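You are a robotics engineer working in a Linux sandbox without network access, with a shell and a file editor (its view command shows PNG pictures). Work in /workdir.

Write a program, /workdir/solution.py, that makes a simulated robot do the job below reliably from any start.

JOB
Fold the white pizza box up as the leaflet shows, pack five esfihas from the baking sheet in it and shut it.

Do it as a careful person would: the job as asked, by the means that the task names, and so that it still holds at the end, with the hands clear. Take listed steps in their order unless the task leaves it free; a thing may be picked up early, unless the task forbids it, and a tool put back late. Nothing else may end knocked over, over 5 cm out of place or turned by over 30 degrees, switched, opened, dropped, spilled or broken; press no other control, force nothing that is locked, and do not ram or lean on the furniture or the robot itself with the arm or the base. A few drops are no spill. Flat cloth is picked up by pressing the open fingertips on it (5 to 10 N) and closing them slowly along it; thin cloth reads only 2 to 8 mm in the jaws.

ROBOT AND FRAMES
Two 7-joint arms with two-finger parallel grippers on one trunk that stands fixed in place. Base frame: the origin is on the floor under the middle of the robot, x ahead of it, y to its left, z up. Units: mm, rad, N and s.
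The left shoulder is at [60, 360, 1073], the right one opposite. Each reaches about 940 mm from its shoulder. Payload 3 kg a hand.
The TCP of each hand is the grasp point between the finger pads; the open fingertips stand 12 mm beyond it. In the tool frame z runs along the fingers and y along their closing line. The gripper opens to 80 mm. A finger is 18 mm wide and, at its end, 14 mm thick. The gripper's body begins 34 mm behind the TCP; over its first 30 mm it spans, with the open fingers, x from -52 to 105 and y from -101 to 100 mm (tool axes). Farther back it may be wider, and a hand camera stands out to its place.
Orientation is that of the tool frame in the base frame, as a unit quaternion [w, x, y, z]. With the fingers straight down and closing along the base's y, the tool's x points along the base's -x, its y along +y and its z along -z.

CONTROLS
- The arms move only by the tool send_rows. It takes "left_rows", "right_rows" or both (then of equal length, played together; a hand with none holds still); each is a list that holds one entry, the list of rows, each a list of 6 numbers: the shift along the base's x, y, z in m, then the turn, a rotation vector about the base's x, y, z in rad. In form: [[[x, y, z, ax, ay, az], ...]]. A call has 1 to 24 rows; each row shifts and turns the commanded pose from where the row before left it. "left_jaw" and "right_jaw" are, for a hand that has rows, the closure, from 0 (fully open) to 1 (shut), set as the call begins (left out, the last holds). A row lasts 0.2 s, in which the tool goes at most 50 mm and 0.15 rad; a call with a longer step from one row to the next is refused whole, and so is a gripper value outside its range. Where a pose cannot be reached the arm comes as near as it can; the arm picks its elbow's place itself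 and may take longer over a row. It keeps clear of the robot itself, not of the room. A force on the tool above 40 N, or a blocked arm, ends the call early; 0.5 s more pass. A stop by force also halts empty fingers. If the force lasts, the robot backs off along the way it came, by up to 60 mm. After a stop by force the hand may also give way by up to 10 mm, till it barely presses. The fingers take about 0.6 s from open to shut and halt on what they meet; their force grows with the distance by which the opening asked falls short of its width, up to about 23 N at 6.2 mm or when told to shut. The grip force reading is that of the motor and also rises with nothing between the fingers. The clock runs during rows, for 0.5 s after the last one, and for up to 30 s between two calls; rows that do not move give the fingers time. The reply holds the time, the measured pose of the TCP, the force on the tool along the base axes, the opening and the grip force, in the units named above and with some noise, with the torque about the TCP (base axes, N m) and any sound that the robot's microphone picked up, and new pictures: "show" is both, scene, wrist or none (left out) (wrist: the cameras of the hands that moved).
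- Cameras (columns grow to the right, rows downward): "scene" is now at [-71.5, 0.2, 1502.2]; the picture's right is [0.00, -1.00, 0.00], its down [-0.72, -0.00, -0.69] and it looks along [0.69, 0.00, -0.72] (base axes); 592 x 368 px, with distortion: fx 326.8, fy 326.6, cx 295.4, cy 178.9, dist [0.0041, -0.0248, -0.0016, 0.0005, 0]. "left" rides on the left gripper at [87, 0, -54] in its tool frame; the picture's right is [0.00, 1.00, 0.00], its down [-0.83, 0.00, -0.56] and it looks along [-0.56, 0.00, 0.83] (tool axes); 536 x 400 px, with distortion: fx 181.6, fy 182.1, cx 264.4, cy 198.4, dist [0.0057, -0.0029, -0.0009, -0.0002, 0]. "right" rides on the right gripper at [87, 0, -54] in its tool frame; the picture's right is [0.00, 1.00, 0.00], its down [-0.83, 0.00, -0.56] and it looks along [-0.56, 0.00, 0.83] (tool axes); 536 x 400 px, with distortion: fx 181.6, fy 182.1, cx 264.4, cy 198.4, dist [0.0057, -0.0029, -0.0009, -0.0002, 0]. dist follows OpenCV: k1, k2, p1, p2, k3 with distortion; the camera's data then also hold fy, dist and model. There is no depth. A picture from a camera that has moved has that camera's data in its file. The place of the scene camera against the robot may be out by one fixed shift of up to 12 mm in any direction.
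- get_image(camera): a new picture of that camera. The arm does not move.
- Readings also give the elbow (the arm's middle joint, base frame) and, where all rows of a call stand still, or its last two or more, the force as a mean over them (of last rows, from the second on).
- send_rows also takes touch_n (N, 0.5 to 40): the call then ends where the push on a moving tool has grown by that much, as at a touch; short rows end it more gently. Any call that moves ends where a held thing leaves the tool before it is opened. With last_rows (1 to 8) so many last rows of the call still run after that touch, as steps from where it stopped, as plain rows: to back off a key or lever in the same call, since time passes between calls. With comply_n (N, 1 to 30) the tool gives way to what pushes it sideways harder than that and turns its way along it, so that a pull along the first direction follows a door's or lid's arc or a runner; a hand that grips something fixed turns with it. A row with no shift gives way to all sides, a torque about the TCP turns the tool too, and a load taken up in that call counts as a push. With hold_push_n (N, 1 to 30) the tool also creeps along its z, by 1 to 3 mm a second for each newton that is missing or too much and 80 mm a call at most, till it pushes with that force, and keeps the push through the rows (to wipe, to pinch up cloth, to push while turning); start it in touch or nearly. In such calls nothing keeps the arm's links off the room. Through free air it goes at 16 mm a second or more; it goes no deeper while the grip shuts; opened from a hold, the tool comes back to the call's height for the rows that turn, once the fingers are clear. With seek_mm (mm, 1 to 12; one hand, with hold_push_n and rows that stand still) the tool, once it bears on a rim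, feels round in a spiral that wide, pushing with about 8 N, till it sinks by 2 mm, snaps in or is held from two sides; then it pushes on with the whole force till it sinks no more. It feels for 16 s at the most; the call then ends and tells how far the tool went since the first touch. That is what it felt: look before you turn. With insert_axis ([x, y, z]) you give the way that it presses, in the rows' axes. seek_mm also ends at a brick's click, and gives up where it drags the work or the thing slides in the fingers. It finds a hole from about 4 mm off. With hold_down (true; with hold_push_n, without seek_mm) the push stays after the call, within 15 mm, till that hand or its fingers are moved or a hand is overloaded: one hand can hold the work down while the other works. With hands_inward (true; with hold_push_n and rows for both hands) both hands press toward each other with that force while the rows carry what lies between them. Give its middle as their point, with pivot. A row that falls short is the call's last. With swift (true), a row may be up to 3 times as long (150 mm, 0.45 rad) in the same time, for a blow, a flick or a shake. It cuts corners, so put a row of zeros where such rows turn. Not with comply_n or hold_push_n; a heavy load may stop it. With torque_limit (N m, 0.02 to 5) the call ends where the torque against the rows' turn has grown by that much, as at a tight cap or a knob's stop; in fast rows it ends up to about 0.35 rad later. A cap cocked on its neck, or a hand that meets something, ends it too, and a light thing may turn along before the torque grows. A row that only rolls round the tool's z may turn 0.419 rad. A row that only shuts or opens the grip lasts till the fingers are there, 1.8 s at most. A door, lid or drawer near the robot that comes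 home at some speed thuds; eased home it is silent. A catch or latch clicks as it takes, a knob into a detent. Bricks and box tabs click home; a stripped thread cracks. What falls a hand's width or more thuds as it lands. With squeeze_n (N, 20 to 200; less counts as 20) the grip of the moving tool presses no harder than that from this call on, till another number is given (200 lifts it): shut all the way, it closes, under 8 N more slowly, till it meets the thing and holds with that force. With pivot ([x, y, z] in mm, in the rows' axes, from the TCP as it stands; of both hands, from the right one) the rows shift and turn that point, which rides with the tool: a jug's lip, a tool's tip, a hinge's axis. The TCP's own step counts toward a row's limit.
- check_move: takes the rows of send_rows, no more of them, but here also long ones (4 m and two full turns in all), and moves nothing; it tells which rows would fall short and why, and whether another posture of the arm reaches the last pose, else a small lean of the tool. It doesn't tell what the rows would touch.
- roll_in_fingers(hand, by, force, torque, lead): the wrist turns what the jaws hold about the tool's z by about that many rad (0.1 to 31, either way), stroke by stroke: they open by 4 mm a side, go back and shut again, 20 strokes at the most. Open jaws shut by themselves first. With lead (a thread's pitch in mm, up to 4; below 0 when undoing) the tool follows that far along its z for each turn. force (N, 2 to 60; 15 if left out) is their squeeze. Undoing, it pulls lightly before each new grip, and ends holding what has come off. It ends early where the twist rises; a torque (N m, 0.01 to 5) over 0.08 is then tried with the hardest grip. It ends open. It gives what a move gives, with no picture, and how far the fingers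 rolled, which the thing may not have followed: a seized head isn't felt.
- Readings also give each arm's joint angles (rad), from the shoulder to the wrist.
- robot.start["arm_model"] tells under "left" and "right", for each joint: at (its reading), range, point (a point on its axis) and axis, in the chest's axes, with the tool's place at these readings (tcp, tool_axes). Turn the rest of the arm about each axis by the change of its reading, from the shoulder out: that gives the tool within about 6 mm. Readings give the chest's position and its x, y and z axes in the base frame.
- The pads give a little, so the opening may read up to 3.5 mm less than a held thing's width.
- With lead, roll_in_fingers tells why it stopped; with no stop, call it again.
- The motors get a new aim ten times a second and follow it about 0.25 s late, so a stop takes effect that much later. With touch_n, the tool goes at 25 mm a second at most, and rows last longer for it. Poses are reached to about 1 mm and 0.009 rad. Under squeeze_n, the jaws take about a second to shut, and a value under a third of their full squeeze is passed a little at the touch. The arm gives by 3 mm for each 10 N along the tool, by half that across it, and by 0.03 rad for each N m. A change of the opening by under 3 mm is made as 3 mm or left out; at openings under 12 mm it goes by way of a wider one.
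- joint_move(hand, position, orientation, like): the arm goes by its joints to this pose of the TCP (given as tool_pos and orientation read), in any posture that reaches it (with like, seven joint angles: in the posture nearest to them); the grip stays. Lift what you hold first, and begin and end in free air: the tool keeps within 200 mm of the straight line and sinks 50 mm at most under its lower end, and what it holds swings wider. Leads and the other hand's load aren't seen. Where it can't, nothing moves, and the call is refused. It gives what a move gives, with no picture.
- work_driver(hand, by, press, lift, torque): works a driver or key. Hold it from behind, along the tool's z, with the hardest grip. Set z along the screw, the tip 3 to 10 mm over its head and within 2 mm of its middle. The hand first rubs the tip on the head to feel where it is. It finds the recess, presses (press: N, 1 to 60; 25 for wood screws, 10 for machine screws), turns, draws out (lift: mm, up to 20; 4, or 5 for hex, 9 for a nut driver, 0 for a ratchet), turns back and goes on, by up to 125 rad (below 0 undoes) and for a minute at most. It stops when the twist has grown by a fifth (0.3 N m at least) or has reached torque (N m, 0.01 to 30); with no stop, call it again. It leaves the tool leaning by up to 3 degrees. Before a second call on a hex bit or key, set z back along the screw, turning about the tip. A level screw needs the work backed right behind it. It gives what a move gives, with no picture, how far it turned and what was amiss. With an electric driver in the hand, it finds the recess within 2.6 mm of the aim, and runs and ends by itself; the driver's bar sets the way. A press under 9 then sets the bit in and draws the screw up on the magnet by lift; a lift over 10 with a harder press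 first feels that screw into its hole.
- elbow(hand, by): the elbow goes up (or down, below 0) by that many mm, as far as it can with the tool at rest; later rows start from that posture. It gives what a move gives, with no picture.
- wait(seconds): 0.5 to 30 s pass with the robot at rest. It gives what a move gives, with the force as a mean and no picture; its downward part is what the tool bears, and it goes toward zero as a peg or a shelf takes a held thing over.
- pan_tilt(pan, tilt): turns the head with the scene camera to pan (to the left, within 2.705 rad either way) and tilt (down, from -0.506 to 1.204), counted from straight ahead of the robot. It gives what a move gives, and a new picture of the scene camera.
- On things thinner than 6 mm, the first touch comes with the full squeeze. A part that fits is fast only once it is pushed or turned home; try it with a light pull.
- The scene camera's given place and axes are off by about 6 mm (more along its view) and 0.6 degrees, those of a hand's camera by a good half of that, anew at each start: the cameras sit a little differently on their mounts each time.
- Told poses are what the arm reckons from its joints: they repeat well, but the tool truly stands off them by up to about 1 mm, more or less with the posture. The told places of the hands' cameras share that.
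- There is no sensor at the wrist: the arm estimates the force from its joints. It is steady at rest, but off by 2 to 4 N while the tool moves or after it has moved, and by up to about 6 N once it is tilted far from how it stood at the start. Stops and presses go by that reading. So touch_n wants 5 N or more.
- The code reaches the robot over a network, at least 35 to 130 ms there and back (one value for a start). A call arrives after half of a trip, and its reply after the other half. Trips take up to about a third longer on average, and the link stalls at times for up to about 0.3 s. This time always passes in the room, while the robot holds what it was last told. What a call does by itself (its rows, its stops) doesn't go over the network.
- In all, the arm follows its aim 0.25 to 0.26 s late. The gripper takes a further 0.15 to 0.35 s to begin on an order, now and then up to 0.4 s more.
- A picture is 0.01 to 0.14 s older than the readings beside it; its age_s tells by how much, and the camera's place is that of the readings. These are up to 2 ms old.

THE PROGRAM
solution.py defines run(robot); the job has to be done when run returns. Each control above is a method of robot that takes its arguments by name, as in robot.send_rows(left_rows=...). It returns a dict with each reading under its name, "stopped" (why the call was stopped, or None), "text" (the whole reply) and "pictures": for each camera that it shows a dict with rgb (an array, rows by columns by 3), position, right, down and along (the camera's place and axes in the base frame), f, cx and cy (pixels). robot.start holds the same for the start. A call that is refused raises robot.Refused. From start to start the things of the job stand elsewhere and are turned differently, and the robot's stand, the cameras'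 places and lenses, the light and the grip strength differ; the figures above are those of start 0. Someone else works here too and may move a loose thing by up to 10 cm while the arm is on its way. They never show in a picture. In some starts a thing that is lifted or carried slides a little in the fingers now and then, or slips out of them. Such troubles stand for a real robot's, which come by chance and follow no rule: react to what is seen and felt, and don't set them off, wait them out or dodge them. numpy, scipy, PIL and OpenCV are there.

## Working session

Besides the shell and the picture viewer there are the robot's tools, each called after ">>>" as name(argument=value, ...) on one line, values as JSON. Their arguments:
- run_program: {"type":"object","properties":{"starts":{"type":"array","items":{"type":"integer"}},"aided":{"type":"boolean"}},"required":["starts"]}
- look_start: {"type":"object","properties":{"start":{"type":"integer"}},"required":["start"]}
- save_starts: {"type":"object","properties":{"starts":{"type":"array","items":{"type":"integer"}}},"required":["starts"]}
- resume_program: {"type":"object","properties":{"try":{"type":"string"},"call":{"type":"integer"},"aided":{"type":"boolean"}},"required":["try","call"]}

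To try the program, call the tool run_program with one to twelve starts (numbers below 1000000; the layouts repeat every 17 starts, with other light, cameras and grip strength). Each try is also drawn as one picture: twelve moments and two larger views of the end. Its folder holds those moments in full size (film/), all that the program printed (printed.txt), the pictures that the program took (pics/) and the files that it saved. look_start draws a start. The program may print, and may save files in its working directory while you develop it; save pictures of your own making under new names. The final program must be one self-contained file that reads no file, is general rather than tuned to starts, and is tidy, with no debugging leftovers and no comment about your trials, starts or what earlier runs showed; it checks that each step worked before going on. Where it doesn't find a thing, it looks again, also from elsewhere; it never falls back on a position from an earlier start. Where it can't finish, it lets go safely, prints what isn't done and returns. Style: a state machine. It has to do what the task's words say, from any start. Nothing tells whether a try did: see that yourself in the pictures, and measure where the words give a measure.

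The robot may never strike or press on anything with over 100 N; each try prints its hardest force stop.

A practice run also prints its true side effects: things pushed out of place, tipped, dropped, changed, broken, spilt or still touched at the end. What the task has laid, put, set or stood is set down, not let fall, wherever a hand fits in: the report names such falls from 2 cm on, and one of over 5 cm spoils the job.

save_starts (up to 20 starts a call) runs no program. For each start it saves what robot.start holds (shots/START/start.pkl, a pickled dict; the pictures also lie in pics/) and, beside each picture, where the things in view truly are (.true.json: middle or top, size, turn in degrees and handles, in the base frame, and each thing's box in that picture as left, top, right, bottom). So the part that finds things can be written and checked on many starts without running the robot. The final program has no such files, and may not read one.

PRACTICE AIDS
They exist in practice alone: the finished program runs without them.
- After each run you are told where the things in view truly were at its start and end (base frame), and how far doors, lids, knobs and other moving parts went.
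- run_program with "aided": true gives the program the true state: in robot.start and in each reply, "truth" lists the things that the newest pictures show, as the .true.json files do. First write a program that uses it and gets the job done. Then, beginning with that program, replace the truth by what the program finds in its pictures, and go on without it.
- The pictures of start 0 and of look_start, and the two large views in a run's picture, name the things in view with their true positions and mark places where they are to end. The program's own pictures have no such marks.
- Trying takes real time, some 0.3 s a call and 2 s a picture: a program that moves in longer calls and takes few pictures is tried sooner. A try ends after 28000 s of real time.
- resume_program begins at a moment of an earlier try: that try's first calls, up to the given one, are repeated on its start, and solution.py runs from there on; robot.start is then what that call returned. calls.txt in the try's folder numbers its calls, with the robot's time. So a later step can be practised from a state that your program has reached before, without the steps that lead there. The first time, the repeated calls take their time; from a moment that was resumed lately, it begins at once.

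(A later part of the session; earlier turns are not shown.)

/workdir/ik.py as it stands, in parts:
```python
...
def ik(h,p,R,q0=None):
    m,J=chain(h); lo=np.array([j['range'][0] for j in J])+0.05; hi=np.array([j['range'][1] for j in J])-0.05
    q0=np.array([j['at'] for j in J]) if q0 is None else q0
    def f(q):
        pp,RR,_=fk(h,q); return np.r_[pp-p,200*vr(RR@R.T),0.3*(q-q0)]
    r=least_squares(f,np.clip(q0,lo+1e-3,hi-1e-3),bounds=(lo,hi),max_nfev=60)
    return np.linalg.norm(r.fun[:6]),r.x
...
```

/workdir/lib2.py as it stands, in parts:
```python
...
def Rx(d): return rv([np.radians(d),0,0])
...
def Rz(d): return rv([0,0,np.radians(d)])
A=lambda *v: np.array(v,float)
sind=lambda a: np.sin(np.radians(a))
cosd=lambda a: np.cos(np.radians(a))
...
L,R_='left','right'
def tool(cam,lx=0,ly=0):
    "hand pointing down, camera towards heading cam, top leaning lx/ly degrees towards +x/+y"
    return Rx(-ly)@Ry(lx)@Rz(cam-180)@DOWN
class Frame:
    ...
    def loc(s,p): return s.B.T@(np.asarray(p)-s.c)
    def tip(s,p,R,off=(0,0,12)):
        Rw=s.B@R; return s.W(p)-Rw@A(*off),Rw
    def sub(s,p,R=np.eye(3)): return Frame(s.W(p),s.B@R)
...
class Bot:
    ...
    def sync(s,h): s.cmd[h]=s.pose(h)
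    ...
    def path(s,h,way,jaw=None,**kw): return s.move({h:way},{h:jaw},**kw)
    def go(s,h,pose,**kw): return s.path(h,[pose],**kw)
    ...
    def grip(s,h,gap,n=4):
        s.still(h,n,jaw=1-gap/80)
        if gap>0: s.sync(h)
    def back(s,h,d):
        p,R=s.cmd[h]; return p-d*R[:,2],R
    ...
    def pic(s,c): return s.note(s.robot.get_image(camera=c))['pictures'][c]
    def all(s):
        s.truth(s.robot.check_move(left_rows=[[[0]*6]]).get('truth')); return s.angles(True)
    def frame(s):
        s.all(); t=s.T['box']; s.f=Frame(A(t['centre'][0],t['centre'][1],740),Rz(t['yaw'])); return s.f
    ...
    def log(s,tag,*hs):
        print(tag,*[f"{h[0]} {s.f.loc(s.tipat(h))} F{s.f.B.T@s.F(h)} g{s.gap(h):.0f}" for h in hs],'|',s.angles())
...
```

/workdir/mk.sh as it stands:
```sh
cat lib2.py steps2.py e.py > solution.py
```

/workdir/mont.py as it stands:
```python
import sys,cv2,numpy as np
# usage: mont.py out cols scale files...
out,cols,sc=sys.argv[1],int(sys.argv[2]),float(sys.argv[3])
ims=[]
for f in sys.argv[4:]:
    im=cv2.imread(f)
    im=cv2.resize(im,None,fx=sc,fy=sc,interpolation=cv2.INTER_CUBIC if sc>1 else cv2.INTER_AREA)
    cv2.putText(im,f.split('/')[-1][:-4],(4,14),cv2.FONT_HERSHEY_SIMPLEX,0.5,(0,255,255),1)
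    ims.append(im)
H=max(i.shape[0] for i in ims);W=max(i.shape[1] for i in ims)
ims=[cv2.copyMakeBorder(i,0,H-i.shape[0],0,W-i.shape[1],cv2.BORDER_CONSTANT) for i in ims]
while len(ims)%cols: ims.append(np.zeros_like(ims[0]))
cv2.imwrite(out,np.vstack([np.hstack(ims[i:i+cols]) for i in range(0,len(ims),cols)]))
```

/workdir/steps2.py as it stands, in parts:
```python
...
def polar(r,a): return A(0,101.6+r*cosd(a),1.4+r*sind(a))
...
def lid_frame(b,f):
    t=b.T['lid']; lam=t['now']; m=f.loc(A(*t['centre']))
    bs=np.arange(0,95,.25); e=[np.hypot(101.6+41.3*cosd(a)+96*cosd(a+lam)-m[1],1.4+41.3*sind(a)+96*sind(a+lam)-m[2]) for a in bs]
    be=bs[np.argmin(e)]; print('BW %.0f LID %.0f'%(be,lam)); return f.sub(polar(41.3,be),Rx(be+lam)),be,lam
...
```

>>> resume_program(try="051_start13", call=91, aided=true)

```text
start 13: the program ran to its end; ended at 182 s after 28 calls; force stops 0; side effects: esfiha box front is still touched; esfiha box inner is still touched; picture: runs/053_start13/film.png
truly, at the start (base frame, mm): white pizza box middle [590.0, 247.0, 741.0], turned -6.0 degrees; esfiha middle [684.0, -195.0, 753.0], turned 75.0 degrees; white pizza box inside top [590.0, 249.0, 743.0], turned -6.0 degrees; esfiha middle [604.0, -242.0, 753.0], turned 5.0 degrees; esfiha middle [589.0, -78.0, 753.0], turned -75.0 degrees; esfiha middle [596.0, -160.0, 753.0], turned 145.0 degrees; esfiha middle [676.0, -110.0, 753.0], turned -145.0 degrees; white pizza box back wall middle [603.0, 369.0, 741.0], turned to -0.0 degrees (shut 90.0, open 0.0); white pizza box left side middle [473.0, 260.0, 741.0], turned to 0.0 degrees (shut 90.0, open 0.0); baking sheet middle [638.0, -156.0, 745.0], turned 5.0 degrees; white pizza box right side middle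 [706.0, 234.0, 741.0], turned to 0.0 degrees (shut 90.0, open 0.0); white pizza box left back ear middle [487.0, 381.0, 741.0], turned to 0.0 degrees (shut 90.0, open 0.0); white pizza box front wall middle [576.0, 126.0, 741.0], turned to -0.0 degrees (shut 90.0, open 0.0); white pizza box right back ear middle [719.0, 355.0, 741.0], turned to 0.0 degrees (shut 90.0, open 0.0); white pizza box wall top middle [573.0, 102.0, 741.0], turned to 0.0 degrees (shut 90.0, open 0.0); white pizza box left front ear middle [460.0, 137.0, 741.0], turned to 0.0 degrees (shut 90.0, open 0.0)
truly, at the end (base frame, mm): white pizza box middle [540.0, 201.0, 741.0], turned 0.0 degrees; white pizza box inside top [540.0, 203.0, 743.0], turned 0.0 degrees; esfiha middle [589.0, -78.0, 753.0], turned -75.0 degrees; esfiha middle [596.0, -160.0, 753.0], turned 145.0 degrees; esfiha middle [676.0, -110.0, 753.0], turned -145.0 degrees; white pizza box left front ear middle [469.0, 103.0, 763.0], turned to 89.5 degrees (shut 90.0, open 0.0); white pizza box inner wall middle [540.0, 106.0, 763.0], turned to 99.8 degrees (shut 90.0, open 0.0); white pizza box front wall middle [540.0, 100.0, 762.0], turned to 89.5 degrees (shut 90.0, open 0.0); white pizza box wall top middle [540.0, 103.0, 783.0], turned to 80.8 degrees (shut 90.0, open 0.0); white pizza box lid flap middle [541.0, 479.0, 907.0], turned to 58.8 degrees (shut 90.0, open 0.0); white pizza box left side middle [443.0, 201.0, 762.0], turned to 88.5 degrees (shut 90.0, open 0.0); white pizza box lid middle [541.0, 410.0, 828.0], turned to 9.3 degrees (shut 90.0, open 0.0); white pizza box right side middle [638.0, 201.0, 762.0], turned to 88.4 degrees (shut 90.0, open 0.0); white pizza box right lid wing middle [648.0,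 412.0, 830.0], turned to 0.7 degrees (shut 90.0, open 0.0); white pizza box left lid wing middle [433.0, 412.0, 829.0], turned to 0.0 degrees (shut 90.0, open 0.0); white pizza box left back ear middle [467.0, 301.0, 762.0], turned to 86.9 degrees (shut 90.0, open 0.0)
truly, parts that move: white pizza box back wall turns from 90 (shut) to 0 (open) degrees: -0 at the start, -3.1 to 90.6 on the way, 90.6 at the end; white pizza box left side turns from 90 (shut) to 0 (open) degrees: 0 at the start, 0 to 88.6 on the way, 88.5 at the end; white pizza box right side turns from 90 (shut) to 0 (open) degrees: 0 at the start, 0 to 90.2 on the way, 88.4 at the end; white pizza box left back ear turns from 90 (shut) to 0 (open) degrees: 0 at the start, 0 to 90.1 on the way, 86.9 at the end; white pizza box front wall turns from 90 (shut) to 0 (open) degrees: -0 at the start, -0 to 90.5 on the way, 89.5 at the end; white pizza box right back ear turns from 90 (shut) to 0 (open) degrees: 0 at the start, 0 to 90.1 on the way, 90.1 at the end; white pizza box wall top turns from 90 (shut) to 0 (open) degrees: 0 at the start, 0 to 80.8 on the way, 80.8 at the end; white pizza box left front ear turns from 90 (shut) to 0 (open) degrees: 0 at the start, 0 to 89.9 on the way, 89.5 at the end
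moved r [-56.  -99.1  17.9] F[1.6 2.9 1.3] g9 | box 540 200 744 y0 t0
pitched r [ -57.6 -105.6   16.1] F[0.1 0.9 0.8] g9 | BW=-3 LID=-2 box 538 190 784 y0 t24
at l [ -0.8 361.1 107.2] F[-0.2  1.1  0.6] g80 | box 539 190 784 y0 t24
hold r [-56.1 -98.5  15.1] F[-1.3 -4.9 19. ] g9 | RS=89 LID=19 FL=2 box 540 200 743 y0 t1
up l [ -0.8 129.9  76.3] F[-1.8  1.4  0.4] g80 r [-55.7 -98.   15. ] F[-1.5 -3.  20.5] g9 | RBE=89 BW=83 LBE=89 box 540 200 742 y0 t0
LFE=90 RBE=89 IW=100 FW=90 WT=81 LS=89 BW=83 LBE=89 LID=18 box 540 200 742 y0 t0
pushed l [ -0.5 100.8  64.8] F[0.6 1.9 0.5] g80 r [-55.7 -98.   15. ] F[-1.  -2.6 19.6] g9 | BW=91 LID=31 box 540 201 742 y0 t0
LFE=90 RBE=90 IW=100 FW=90 WT=81 LS=89 BW=91 LBE=90 LID=31 box 540 201 742 y0 t0
off l [ -0.6 352.8 155.7] F[ 0.6 -0.7 -0.6] g80 | LBE=87 LID=9 box 540 201 741 y0 t0
LFE=90 RS=88 IW=100 FW=90 WT=81 LS=89 LBE=87 LID=9 FL=1 box 540 201 741 y0 t0
BW 33 LID 9
shut l [ -0.2 290.5 161.5] F[ 0.2 -0.1  0.6] g3 | FL=-1 box 540 201 741 y0 t0
flap l [  0.5 280.5 141. ] F[-3.1  0.2  2.5] g3 r [-55.4 -98.3  14.8] F[ 1.9 -0.9 18.2] g9 | FL=118 box 541 201 741 y0 t0
LFE=90 RS=88 IW=100 FW=90 WT=81 LS=88 LBE=87 LID=10 FL=118 box 541 201 741 y0 t0
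off l [  1.2 230.  242.8] F[ 0.2 -0.5  0.5] g40 | FL=59 box 540 201 741 y0 t0
LFE=90 RS=88 IW=100 FW=90 WT=81 LS=88 LBE=87 LID=9 FL=59 box 540 201 741 y0 t0
BW 32 LID 9
```

```bash
cd /workdir
cat >> steps2.py <<'E'
def wing_pose(g,s,th,r,u=164,cam=-1,n=0):
    "fingertips at r from the wing's crease, pointing down the lid, closing across a wing that stands at th"
    d=A(s*cosd(th),0,sind(th)); x=cam*d; z=-Y
    return g.tip(A(s*91.8,u,n)+r*d,np.c_[x,np.cross(z,x),z])
E
cat > tmp/t.py <<'E'
import sys; sys.path.insert(0,'.')
from ik import *
exec(open('steps2.py').read())
for c,yaw in (((540,200),0),((540,200),-20),((480,250),0)):
  f=Frame(A(*c,740),Rz(yaw))
  for inc in (42,65):
    g=f.sub(polar(41.3,inc-9),Rx(inc))
    for s in (1,-1):
      for cam in (-1,1):
        out=[]; q=None
        for th in (0,45,90,135):
            e,q=ik('left',*wing_pose(g,s,th,26,cam=cam),q); out.append('%d(%.1f)'%(e,q[6]))
        print(c,yaw,inc,s,cam,*out,q)
E
python3 tmp/t.py
```

```text
(540, 200) 0 42 1 -1 0(-0.8) 0(-1.5) 0(-2.3) 0(-3.0) [-1.   0.6  0.7  2.   0.4  1.1 -3. ]
(540, 200) 0 42 1 1 116(-0.6) 114(-1.4) 110(-2.2) 107(-3.0) [-1.1  0.9  0.8  1.8 -2.8 -0.5 -3. ]
(540, 200) 0 42 -1 -1 83(-0.9) 83(-0.0) 84(0.8) 86(1.6) [-1.5  0.7  0.9  2.2 -2.8 -0.5  1.6]
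(540, 200) 0 42 -1 1 0(-1.1) 0(-0.3) 0(0.5) 0(1.3) [-0.3  0.2 -0.2  2.4  0.8  1.2  1.3]
(540, 200) 0 65 1 -1 0(-0.5) 0(-1.2) 0(-2.0) 0(-2.8) [-0.5  0.2  0.4  2.1  0.4  0.9 -2.8]
(540, 200) 0 65 1 1 0(-3.1) 0(-3.6) 84(-3.6) 83(-2.8) [-0.7  0.5  0.6  1.9 -2.8 -0.5 -2.8]
(540, 200) 0 65 -1 -1 0(-3.3) 0(-2.6) 0(-1.9) 0(-1.3) [ 0.6 -0.2 -0.8  2.6  0.4  0.8 -1.3]
(540, 200) 0 65 -1 1 0(-0.6) 0(0.2) 0(1.0) 0(1.7) [-0.2 -0.2 -0.   2.6  0.6  0.9  1.7]
(540, 200) -20 42 1 -1 0(-0.7) 0(-1.4) 0(-2.1) 0(-2.8) [-0.9  1.   0.9  1.4 -0.   1.4 -2.8]
(540, 200) -20 42 1 1 25(2.0) 0(1.4) 0(0.5) 0(-0.3) [ 0.4  1.2 -1.2  1.3  1.5  2.1 -0.3]
(540, 200) -20 42 -1 -1 0(1.9) 45(2.0) 169(2.0) 242(2.0) [ 0.4  1.7 -1.5  1.4  0.   3.1  2. ]
(540, 200) -20 42 -1 1 0(-1.1) 0(-0.3) 0(0.5) 0(1.3) [-0.3  0.5 -0.2  1.9  0.6  1.5  1.3]
(540, 200) -20 65 1 -1 0(-0.6) 0(-1.3) 0(-2.0) 0(-2.8) [-0.7  0.6  0.7  1.8  0.1  1.1 -2.8]
(540, 200) -20 65 1 1 19(2.0) 0(1.3) 0(0.5) 0(-0.3) [ 0.9  1.3 -1.6  1.7  1.5  1.9 -0.3]
(540, 200) -20 65 -1 -1 0(2.0) 67(2.0) 198(2.0) 270(2.0) [ 0.6  1.7 -1.8  1.6  0.   3.1  2. ]
(540, 200) -20 65 -1 1 0(-0.9) 0(-0.1) 0(0.7) 0(1.5) [-0.1  0.1 -0.1  2.3  0.4  1.   1.5]
(480, 250) 0 42 1 -1 0(-0.9) 0(-1.6) 0(-2.4) 0(-3.2) [-1.1  0.5  0.6  2.1  0.5  1.2 -3.2]
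(480, 250) 0 42 1 1 119(-0.7) 117(-1.5) 114(-2.3) 112(-3.1) [-1.3  0.8  0.9  2.  -2.8 -0.5 -3.1]
(480, 250) 0 42 -1 -1 0(-3.3) 0(-2.6) 0(-2.0) 0(-1.4) [ 1.1 -0.7 -1.8  2.5  0.   1.  -1.4]
(480, 250) 0 42 -1 1 0(-1.2) 0(-0.4) 0(0.4) 0(1.2) [-0.4  0.1 -0.3  2.5  0.7  1.3  1.2]
(480, 250) 0 65 1 -1 0(-0.6) 0(-1.4) 0(-2.2) 0(-3.0) [-0.4  0.1  0.2  2.3  0.5  0.9 -3. ]
(480, 250) 0 65 1 1 0(-3.2) 0(-3.6) 93(-3.6) 80(-2.9) [-1.   0.4  0.7  2.  -2.8 -0.5 -2.9]
(480, 250) 0 65 -1 -1 0(-3.2) 0(-2.6) 0(-1.9) 0(-1.3) [ 0.4 -0.4 -0.8  2.8  0.2  0.8 -1.3]
(480, 250) 0 65 -1 1 0(-0.7) 0(0.1) 0(0.9) 0(1.6) [-0.3 -0.3 -0.   2.7  0.5  0.9  1.6]
```

```bash
cd /workdir; cat >> steps2.py <<'E'
def fold_wing(b,g,s):
    W=lambda th,u=164: wing_pose(g,s,th,26,u,-s)
    b.go(L,W(0,240),jaw=0); b.sync(L); b.go(L,W(0),step=25); b.grip(L,0,5); b.log('shut',L)
    b.path(L,[W(t) for t in range(20,141,20)],turn=0.2*0.7); b.log('rolled',L,R_)
    b.path(L,[W(t) for t in (120,100,80,70)]); b.grip(L,30); b.go(L,W(70,225)); b.log('off',L)
    V=lambda ro,x,n,u=164: wing_pose(g.sub((s*x,0,n)),s,-ro,0,u,-s)
    b.path(L,[V(0,-8,-5,228),V(60,-8,-5,228)],jaw=0); b.sync(L)
    b.path(L,[V(60,-8,-5),V(60,-8,30)],step=25); b.log('fork',L); b.pic(L)
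    b.grip(L,32); b.log('32',L)
    b.go(L,V(30,-14,28)); b.log('r30',L)
    b.go(L,V(0,-14,20),jaw=1,turn=0.07); b.log('flat',L); print(b.all())
    b.grip(L,80); b.go(L,V(0,-14,20,240)); b.log('off',L)
E
cat > e.py <<'E'
def run(robot):
    b=Bot(robot); f=b.frame(); b.pic('scene')
    g,be,lam=lid_frame(b,f); fold_wing(b,g,1); b.pic('scene')
    g,be,lam=lid_frame(b,f); fold_wing(b,g,-1); b.pic('scene'); print(b.all()); lid_frame(b,f)
E
./mk.sh; tail -4 runs/053_start13/calls.txt
```

```text
116 180.4 s send_rows
117 182.1 s send_rows
118 182.2 s check_move
119 182.2 s get_image
```

>>> resume_program(try="053_start13", call=117, aided=true)

```text
start 13: the program ran to its end; ended at 233 s after 37 calls; force stops 8, the hardest at 59 N; side effects: esfiha box front is still touched; esfiha box inner is still touched; picture: runs/054_start13/film.png
truly, at the start (base frame, mm): white pizza box middle [590.0, 247.0, 741.0], turned -6.0 degrees; esfiha middle [684.0, -195.0, 753.0], turned 75.0 degrees; white pizza box inside top [590.0, 249.0, 743.0], turned -6.0 degrees; esfiha middle [604.0, -242.0, 753.0], turned 5.0 degrees; esfiha middle [589.0, -78.0, 753.0], turned -75.0 degrees; esfiha middle [596.0, -160.0, 753.0], turned 145.0 degrees; esfiha middle [676.0, -110.0, 753.0], turned -145.0 degrees; white pizza box back wall middle [603.0, 369.0, 741.0], turned to -0.0 degrees (shut 90.0, open 0.0); white pizza box left side middle [473.0, 260.0, 741.0], turned to 0.0 degrees (shut 90.0, open 0.0); baking sheet middle [638.0, -156.0, 745.0], turned 5.0 degrees; white pizza box right side middle [706.0, 234.0, 741.0], turned to 0.0 degrees (shut 90.0, open 0.0); white pizza box left back ear middle [487.0, 381.0, 741.0], turned to 0.0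 degrees (shut 90.0, open 0.0); white pizza box front wall middle [576.0, 126.0, 741.0], turned to -0.0 degrees (shut 90.0, open 0.0); white pizza box right back ear middle [719.0, 355.0, 741.0], turned to 0.0 degrees (shut 90.0, open 0.0); white pizza box wall top middle [573.0, 102.0, 741.0], turned to 0.0 degrees (shut 90.0, open 0.0); white pizza box left front ear middle [460.0, 137.0, 741.0], turned to 0.0 degrees (shut 90.0, open 0.0)
truly, at the end (base frame, mm): white pizza box middle [541.0, 201.0, 742.0], turned 0.0 degrees; esfiha middle [684.0, -195.0, 753.0], turned 75.0 degrees; white pizza box inside top [541.0, 203.0, 743.0], turned 0.0 degrees; esfiha middle [589.0, -78.0, 753.0], turned -75.0 degrees; esfiha middle [596.0, -160.0, 753.0], turned 145.0 degrees; esfiha middle [676.0, -110.0, 753.0], turned -145.0 degrees; white pizza box left front ear middle [469.0, 103.0, 763.0], turned to 89.5 degrees (shut 90.0, open 0.0); white pizza box inner wall middle [541.0, 106.0, 763.0], turned to 99.6 degrees (shut 90.0, open 0.0); white pizza box front wall middle [541.0, 99.0, 762.0], turned to 89.5 degrees (shut 90.0, open 0.0); white pizza box wall top middle [541.0, 103.0, 783.0], turned to 80.9 degrees (shut 90.0, open 0.0); white pizza box lid flap middle [540.0, 544.0, 757.0], turned to 47.9 degrees (shut 90.0, open 0.0); white pizza box left side middle [444.0, 201.0, 762.0], turned to 88.5 degrees (shut 90.0, open 0.0); white pizza box left lid wing middle [432.0, 439.0, 752.0], turned to 0.0 degrees (shut 90.0, open 0.0); white pizza box lid middle [540.0, 436.0, 752.0], turned to -28.3 degrees (shut 90.0, open 0.0); white pizza box right side middle [638.0, 201.0, 762.0], turned to 88.4 degrees (shut 90.0, open 0.0); white pizza box left back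 ear middle [467.0, 300.0, 762.0], turned to 86.9 degrees (shut 90.0, open 0.0)
truly, parts that move: white pizza box back wall turns from 90 (shut) to 0 (open) degrees: -0 at the start, -3.1 to 90.6 on the way, 24.6 at the end; white pizza box left side turns from 90 (shut) to 0 (open) degrees: 0 at the start, 0 to 88.6 on the way, 88.5 at the end; white pizza box right side turns from 90 (shut) to 0 (open) degrees: 0 at the start, 0 to 90.2 on the way, 88.4 at the end; white pizza box left back ear turns from 90 (shut) to 0 (open) degrees: 0 at the start, 0 to 90.1 on the way, 86.9 at the end; white pizza box front wall turns from 90 (shut) to 0 (open) degrees: -0 at the start, -0 to 90.5 on the way, 89.5 at the end; white pizza box right back ear turns from 90 (shut) to 0 (open) degrees: 0 at the start, 0 to 90.1 on the way, 85.7 at the end; white pizza box wall top turns from 90 (shut) to 0 (open) degrees: 0 at the start, 0 to 80.9 on the way, 80.9 at the end; white pizza box left front ear turns from 90 (shut) to 0 (open) degrees: 0 at the start, 0 to 89.9 on the way, 89.5 at the end
] g80 | RBE=86 box 540 202 741 y0 t0
32 l [ 83.6 239.6 154.2] F[ 0.6  0.8 -0.4] g32 | RFE=90 box 540 202 741 y0 t0
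r30 l [ 78.  241.5 153.6] F[ 0.   0.6 -0.4] g32 | box 540 202 741 y0 t0
flat l [ 77.9 246.5 147.6] F[-0.1 -1.7 -1.1] g0 | box 540 202 741 y0 t0
LFE=90 IW=100 FW=90 WT=81 FL=45 LS=88 LID=-28 RS=88 RW=57 RFE=90 box 540 202 741 y0 t0
off l [ 77.6 303.  198. ] F[ 1.3 -1.  -0.8] g80 | box 540 202 741 y0 t0
BW 24 LID -28
  STOP stopped in row 6 (left hand): the force on the tool passed its limit at 40 N (the readings are from after the stop); the
  STOP stopped in row 3 (left hand): the force on the tool passed its limit at 59 N (the readings are from after the stop); the
shut l [-45.7 341.8  82.7] F[-0.9  2.3  1.8] g0 | FL=48 box 541 202 742 y0 t0
  STOP stopped in row 2 (left hand): the force on the tool passed its limit at 40 N (the readings are from after the stop); the
rolled l [-46.2 342.1  82.7] F[ 0.7  0.8 -0.4] g0 r [-54.6 -97.7  12.8] F[0.4 0.6 1.6] g9 | box 541 202 742 y0 t0
  STOP stopped in row 4 (left hand): the force on the tool passed its limit at 40 N (the readings are from after the stop); the
  STOP stopped in row 3 (left hand): the force on the tool passed its limit at 40 N (the readings are from after the stop); the
off l [-47.5 345.4  82. ] F[1.  1.9 3.1] g30 | box 541 202 742 y0 t0
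  STOP stopped in row 2 (left hand): the force on the tool passed its limit at 42 N (the readings are from after the stop); the
  STOP stopped in row 2 (left hand): the arm was blocked (hand on something outside); the commanded pose is now the measured on
fork l [-50.  347.7  82.8] F[ 0.6  0.1 -0.7] g30 | box 541 201 742 y0 t0
32 l [-49.9 347.7  83. ] F[1.9 0.6 1.3] g30 | box 541 201 741 y0 t0
  STOP stopped in row 2 (left hand): the force on the tool passed its limit at 40 N (the readings are from after the stop); the
r30 l [-51.8 347.1  83.3] F[1.9 1.1 4.2] g30 | box 541 201 742 y0 t0
  STOP stopped in row 1 (left hand): the arm was blocked (hand on something outside); the commanded pose is now the measured on
flat l [-52.4 346.9  83.2] F[0.4 0.3 0. ] g0 | box 541 201 742 y0 t0
LFE=90 IW=100 FW=90 WT=81 FL=48 LS=88 LID=-28 RS=88 LBE=87 box 541 201 742 y0 t0
  STOP stopped in row 2 (left hand): the force on the tool passed its limit at 42 N (the readings are from after the stop); the
off l [-53.4 347.   82.9] F[-0.5 -1.6 -0.5] g80 | box 541 201 742 y0 t0
LFE=90 IW=100 FW=90 WT=81 FL=48 LS=88 LID=-28 RS=88 LBE=87 box 541 201 742 y0 t0
BW 24 LID -28
```

```bash
cd /workdir; head -12 runs/054_start13/printed.txt; ls runs/054_start13/pics/*.png; python3 mont.py tmp/m.png 2 1 $(ls runs/054_start13/pics/*.png | head -4)
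```

```text
BW 32 LID 9
shut l [116.6 259.2 130.5] F[-0.2  0.8  1. ] g2 | RBE=86 box 540 201 741 y0 t0
rolled l [ 72.3 252.1 144. ] F[3.5 3.2 2.3] g6 r [-56.6 -98.6  15.6] F[-4.8 -2.9 19. ] g9 | FL=28 LID=-53 RW=114 RBE=88 box 542 200 747 y-1 t3
off l [ 99.  283.2 186.4] F[1.1 0.3 0.5] g30 | FL=45 LID=-28 RW=57 BW=25 box 540 202 741 y0 t0
fork l [ 84.  239.5 154.4] F[ 0.1  1.1 -0.1] g80 | RBE=86 box 540 202 741 y0 t0
32 l [ 83.6 239.6 154.2] F[ 0.6  0.8 -0.4] g32 | RFE=90 box 540 202 741 y0 t0
r30 l [ 78.  241.5 153.6] F[ 0.   0.6 -0.4] g32 | box 540 202 741 y0 t0
flat l [ 77.9 246.5 147.6] F[-0.1 -1.7 -1.1] g0 | box 540 202 741 y0 t0
LFE=90 IW=100 FW=90 WT=81 FL=45 LS=88 LID=-28 RS=88 RW=57 RFE=90 box 540 202 741 y0 t0
off l [ 77.6 303.  198. ] F[ 1.3 -1.  -0.8] g80 | box 540 202 741 y0 t0
BW 24 LID -28
  STOP stopped in row 6 (left hand): the force on the tool passed its limit at 40 N (the readings are from after the stop); the
runs/054_start13/pics/154_scene.png
runs/054_start13/pics/166_left.png
runs/054_start13/pics/173_scene.png
runs/054_start13/pics/184_left.png
runs/054_start13/pics/191_scene.png
```

View /workdir/tmp/m.png

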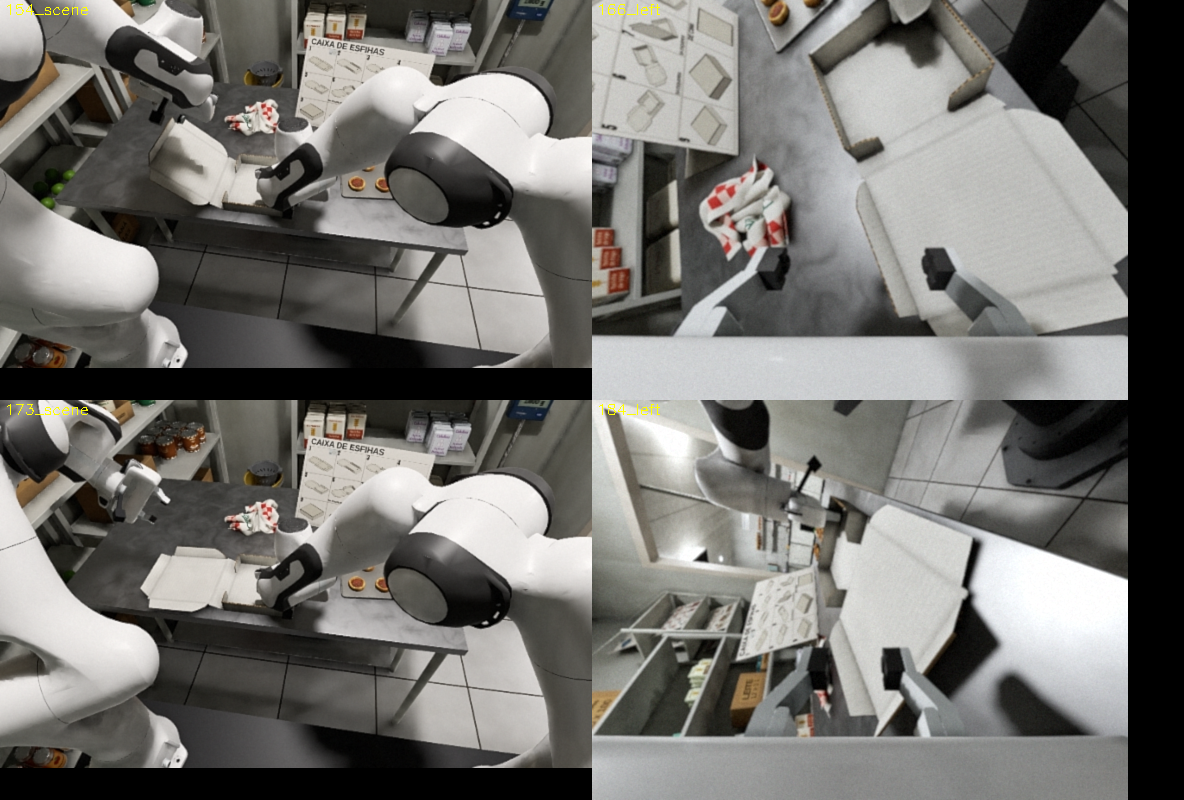

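```bash
cd /workdir
cat >> steps2.py <<'E'
def pinch_flap(b,f):
    g,be,lam=lid_frame(b,f); a=be+lam
    def P(ga,e,u,n,gap):
        H=f.sub(polar(41.3,ga-lam),Rx(ga)).W((0,192.1+u,n-1.35))
        return f.tip(f.loc(H),tool(180,ly=90-e),(0,gap/2,12))
    b.go(L,P(a,45,50,-24,80),jaw=0); b.sync(L)
    b.path(L,[P(a,45,-24,-24,80),P(a+4,45,-24,0,80)],step=25); b.grip(L,52); b.log('caught',L)
    b.path(L,[P(ga,44,-24,0,52) for ga in (a+10,70,90)],step=30); b.log('up',L)
    b.grip(L,32); b.log('32',L)
    b.path(L,[P(ga,e,u,0,32) for ga,e,u in ((80,48,-18),(70,54,-21),(60,60,-26))],step=20); b.log('over',L)
    b.go(L,P(60,60,-30,0,16),jaw=1-16/80,step=3); b.log('16',L)
    b.grip(L,0); b.log('flat',L)
    b.grip(L,80); b.go(L,P(a,60,50,-20,80)); b.log('off',L)
E
sed -i 's/W=lambda th,u=164/W=lambda th,u=158/; s/V=lambda ro,x,n,u=164/V=lambda ro,x,n,u=158/' steps2.py
cat > e.py <<'E'
def run(robot):
    b=Bot(robot); f=b.frame(); b.pic('scene')
    pinch_flap(b,f); b.pic('scene')
    g,be,lam=lid_frame(b,f)
    if b.T['lid flap']['now']<78: return
    fold_wing(b,g,1); b.pic('scene')
    g,be,lam=lid_frame(b,f)
    if be+lam<30: return
    fold_wing(b,g,-1); b.pic('scene'); print(b.all()); lid_frame(b,f)
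E
./mk.sh
```

```text
(no output)
```

>>> resume_program(try="053_start13", call=117, aided=true)

```text
start 13: the program ran to its end; ended at 201 s after 13 calls; force stops 0; side effects: esfiha box front is still touched; esfiha box inner is still touched; picture: runs/055_start13/film.png
truly, at the start (base frame, mm): white pizza box middle [590.0, 247.0, 741.0], turned -6.0 degrees; esfiha middle [684.0, -195.0, 753.0], turned 75.0 degrees; white pizza box inside top [590.0, 249.0, 743.0], turned -6.0 degrees; esfiha middle [604.0, -242.0, 753.0], turned 5.0 degrees; esfiha middle [589.0, -78.0, 753.0], turned -75.0 degrees; esfiha middle [596.0, -160.0, 753.0], turned 145.0 degrees; esfiha middle [676.0, -110.0, 753.0], turned -145.0 degrees; white pizza box back wall middle [603.0, 369.0, 741.0], turned to -0.0 degrees (shut 90.0, open 0.0); white pizza box left side middle [473.0, 260.0, 741.0], turned to 0.0 degrees (shut 90.0, open 0.0); baking sheet middle [638.0, -156.0, 745.0], turned 5.0 degrees; white pizza box right side middle [706.0, 234.0, 741.0], turned to 0.0 degrees (shut 90.0, open 0.0); white pizza box left back ear middle [487.0, 381.0, 741.0], turned to 0.0 degrees (shut 90.0, open 0.0); white pizza box front wall middle [576.0, 126.0, 741.0], turned to -0.0 degrees (shut 90.0, open 0.0); white pizza box right back ear middle [719.0, 355.0, 741.0], turned to 0.0 degrees (shut 90.0, open 0.0); white pizza box wall top middle [573.0, 102.0, 741.0], turned to 0.0 degrees (shut 90.0, open 0.0); white pizza box left front ear middle [460.0, 137.0, 741.0], turned to 0.0 degrees (shut 90.0, open 0.0)
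truly, at the end (base frame, mm): white pizza box middle [541.0, 201.0, 741.0], turned 0.0 degrees; white pizza box inside top [541.0, 203.0, 743.0], turned 0.0 degrees; esfiha middle [589.0, -78.0, 753.0], turned -75.0 degrees; esfiha middle [596.0, -160.0, 753.0], turned 145.0 degrees; esfiha middle [676.0, -110.0, 753.0], turned -145.0 degrees; white pizza box left front ear middle [469.0, 103.0, 763.0], turned to 89.5 degrees (shut 90.0, open 0.0); white pizza box lid flap middle [542.0, 494.0, 888.0], turned to 46.0 degrees (shut 90.0, open 0.0); white pizza box inner wall middle [541.0, 106.0, 763.0], turned to 99.7 degrees (shut 90.0, open 0.0); white pizza box front wall middle [540.0, 100.0, 762.0], turned to 89.5 degrees (shut 90.0, open 0.0); white pizza box wall top middle [541.0, 103.0, 783.0], turned to 80.9 degrees (shut 90.0, open 0.0); white pizza box left side middle [444.0, 202.0, 762.0], turned to 88.5 degrees (shut 90.0, open 0.0); white pizza box lid middle [542.0, 418.0, 811.0], turned to 28.0 degrees (shut 90.0, open 0.0); white pizza box left lid wing middle [434.0, 421.0, 813.0], turned to 0.0 degrees (shut 90.0, open 0.0); white pizza box right lid wing middle [650.0, 420.0, 813.0], turned to 0.7 degrees (shut 90.0, open 0.0); white pizza box right side middle [638.0, 201.0, 762.0], turned to 88.4 degrees (shut 90.0, open 0.0); white pizza box left back ear middle [468.0, 301.0, 762.0], turned to 86.9 degrees (shut 90.0, open 0.0)
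truly, parts that move: white pizza box back wall turns from 90 (shut) to 0 (open) degrees: -0 at the start, -0 to -0 on the way, -0 at the end; white pizza box left side turns from 90 (shut) to 0 (open) degrees: 0 at the start, 0 to 88.5 on the way, 88.5 at the end; white pizza box right side turns from 90 (shut) to 0 (open) degrees: 0 at the start, 0 to 88.4 on the way, 88.4 at the end; white pizza box left back ear turns from 90 (shut) to 0 (open) degrees: 0 at the start, 0 to 88 on the way, 86.9 at the end; white pizza box front wall turns from 90 (shut) to 0 (open) degrees: -0 at the start, -0 to 89.5 on the way, 89.5 at the end; white pizza box right back ear turns from 90 (shut) to 0 (open) degrees: 0 at the start, 0 to 0 on the way, 0 at the end; white pizza box wall top turns from 90 (shut) to 0 (open) degrees: 0 at the start, 0 to 80.9 on the way, 80.9 at the end; white pizza box left front ear turns from 90 (shut) to 0 (open) degrees: 0 at the start, 0 to 89.5 on the way, 89.5 at the end
BW 32 LID 9
caught l [ -0.4 225.6 172.6] F[-0.5  0.1 -1.3] g52 | box 540 201 742 y0 t0
up l [  0.   91.7 228.1] F[-1.2  1.5 -0.2] g52 | FL=43 LID=17 box 541 201 742 y0 t0
32 l [ -0.2  91.8 232.5] F[0.9 0.1 2.3] g32 | FL=10 LID=51 box 541 201 741 y0 t0
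over l [  0.7 200.  185.6] F[0.7 2.3 5.3] g32 | FL=60 LID=68 box 541 201 741 y0 t0
16 l [  0.8 207.5 182.5] F[-3.7  6.4 15.6] g32 | FL=63 LID=66 box 541 201 741 y0 t0
flat l [  0.8 207.6 182.4] F[-3.5  6.3 15.3] g32 | box 541 201 741 y0 t0
  SHORT left [ -1.3  -7.5 -10.6] 1 
off l [ -1.3 289.5 177.5] F[0.4 0.4 0. ] g80 | FL=46 LID=28 box 541 201 741 y0 t0
BW 12 LID 28
```

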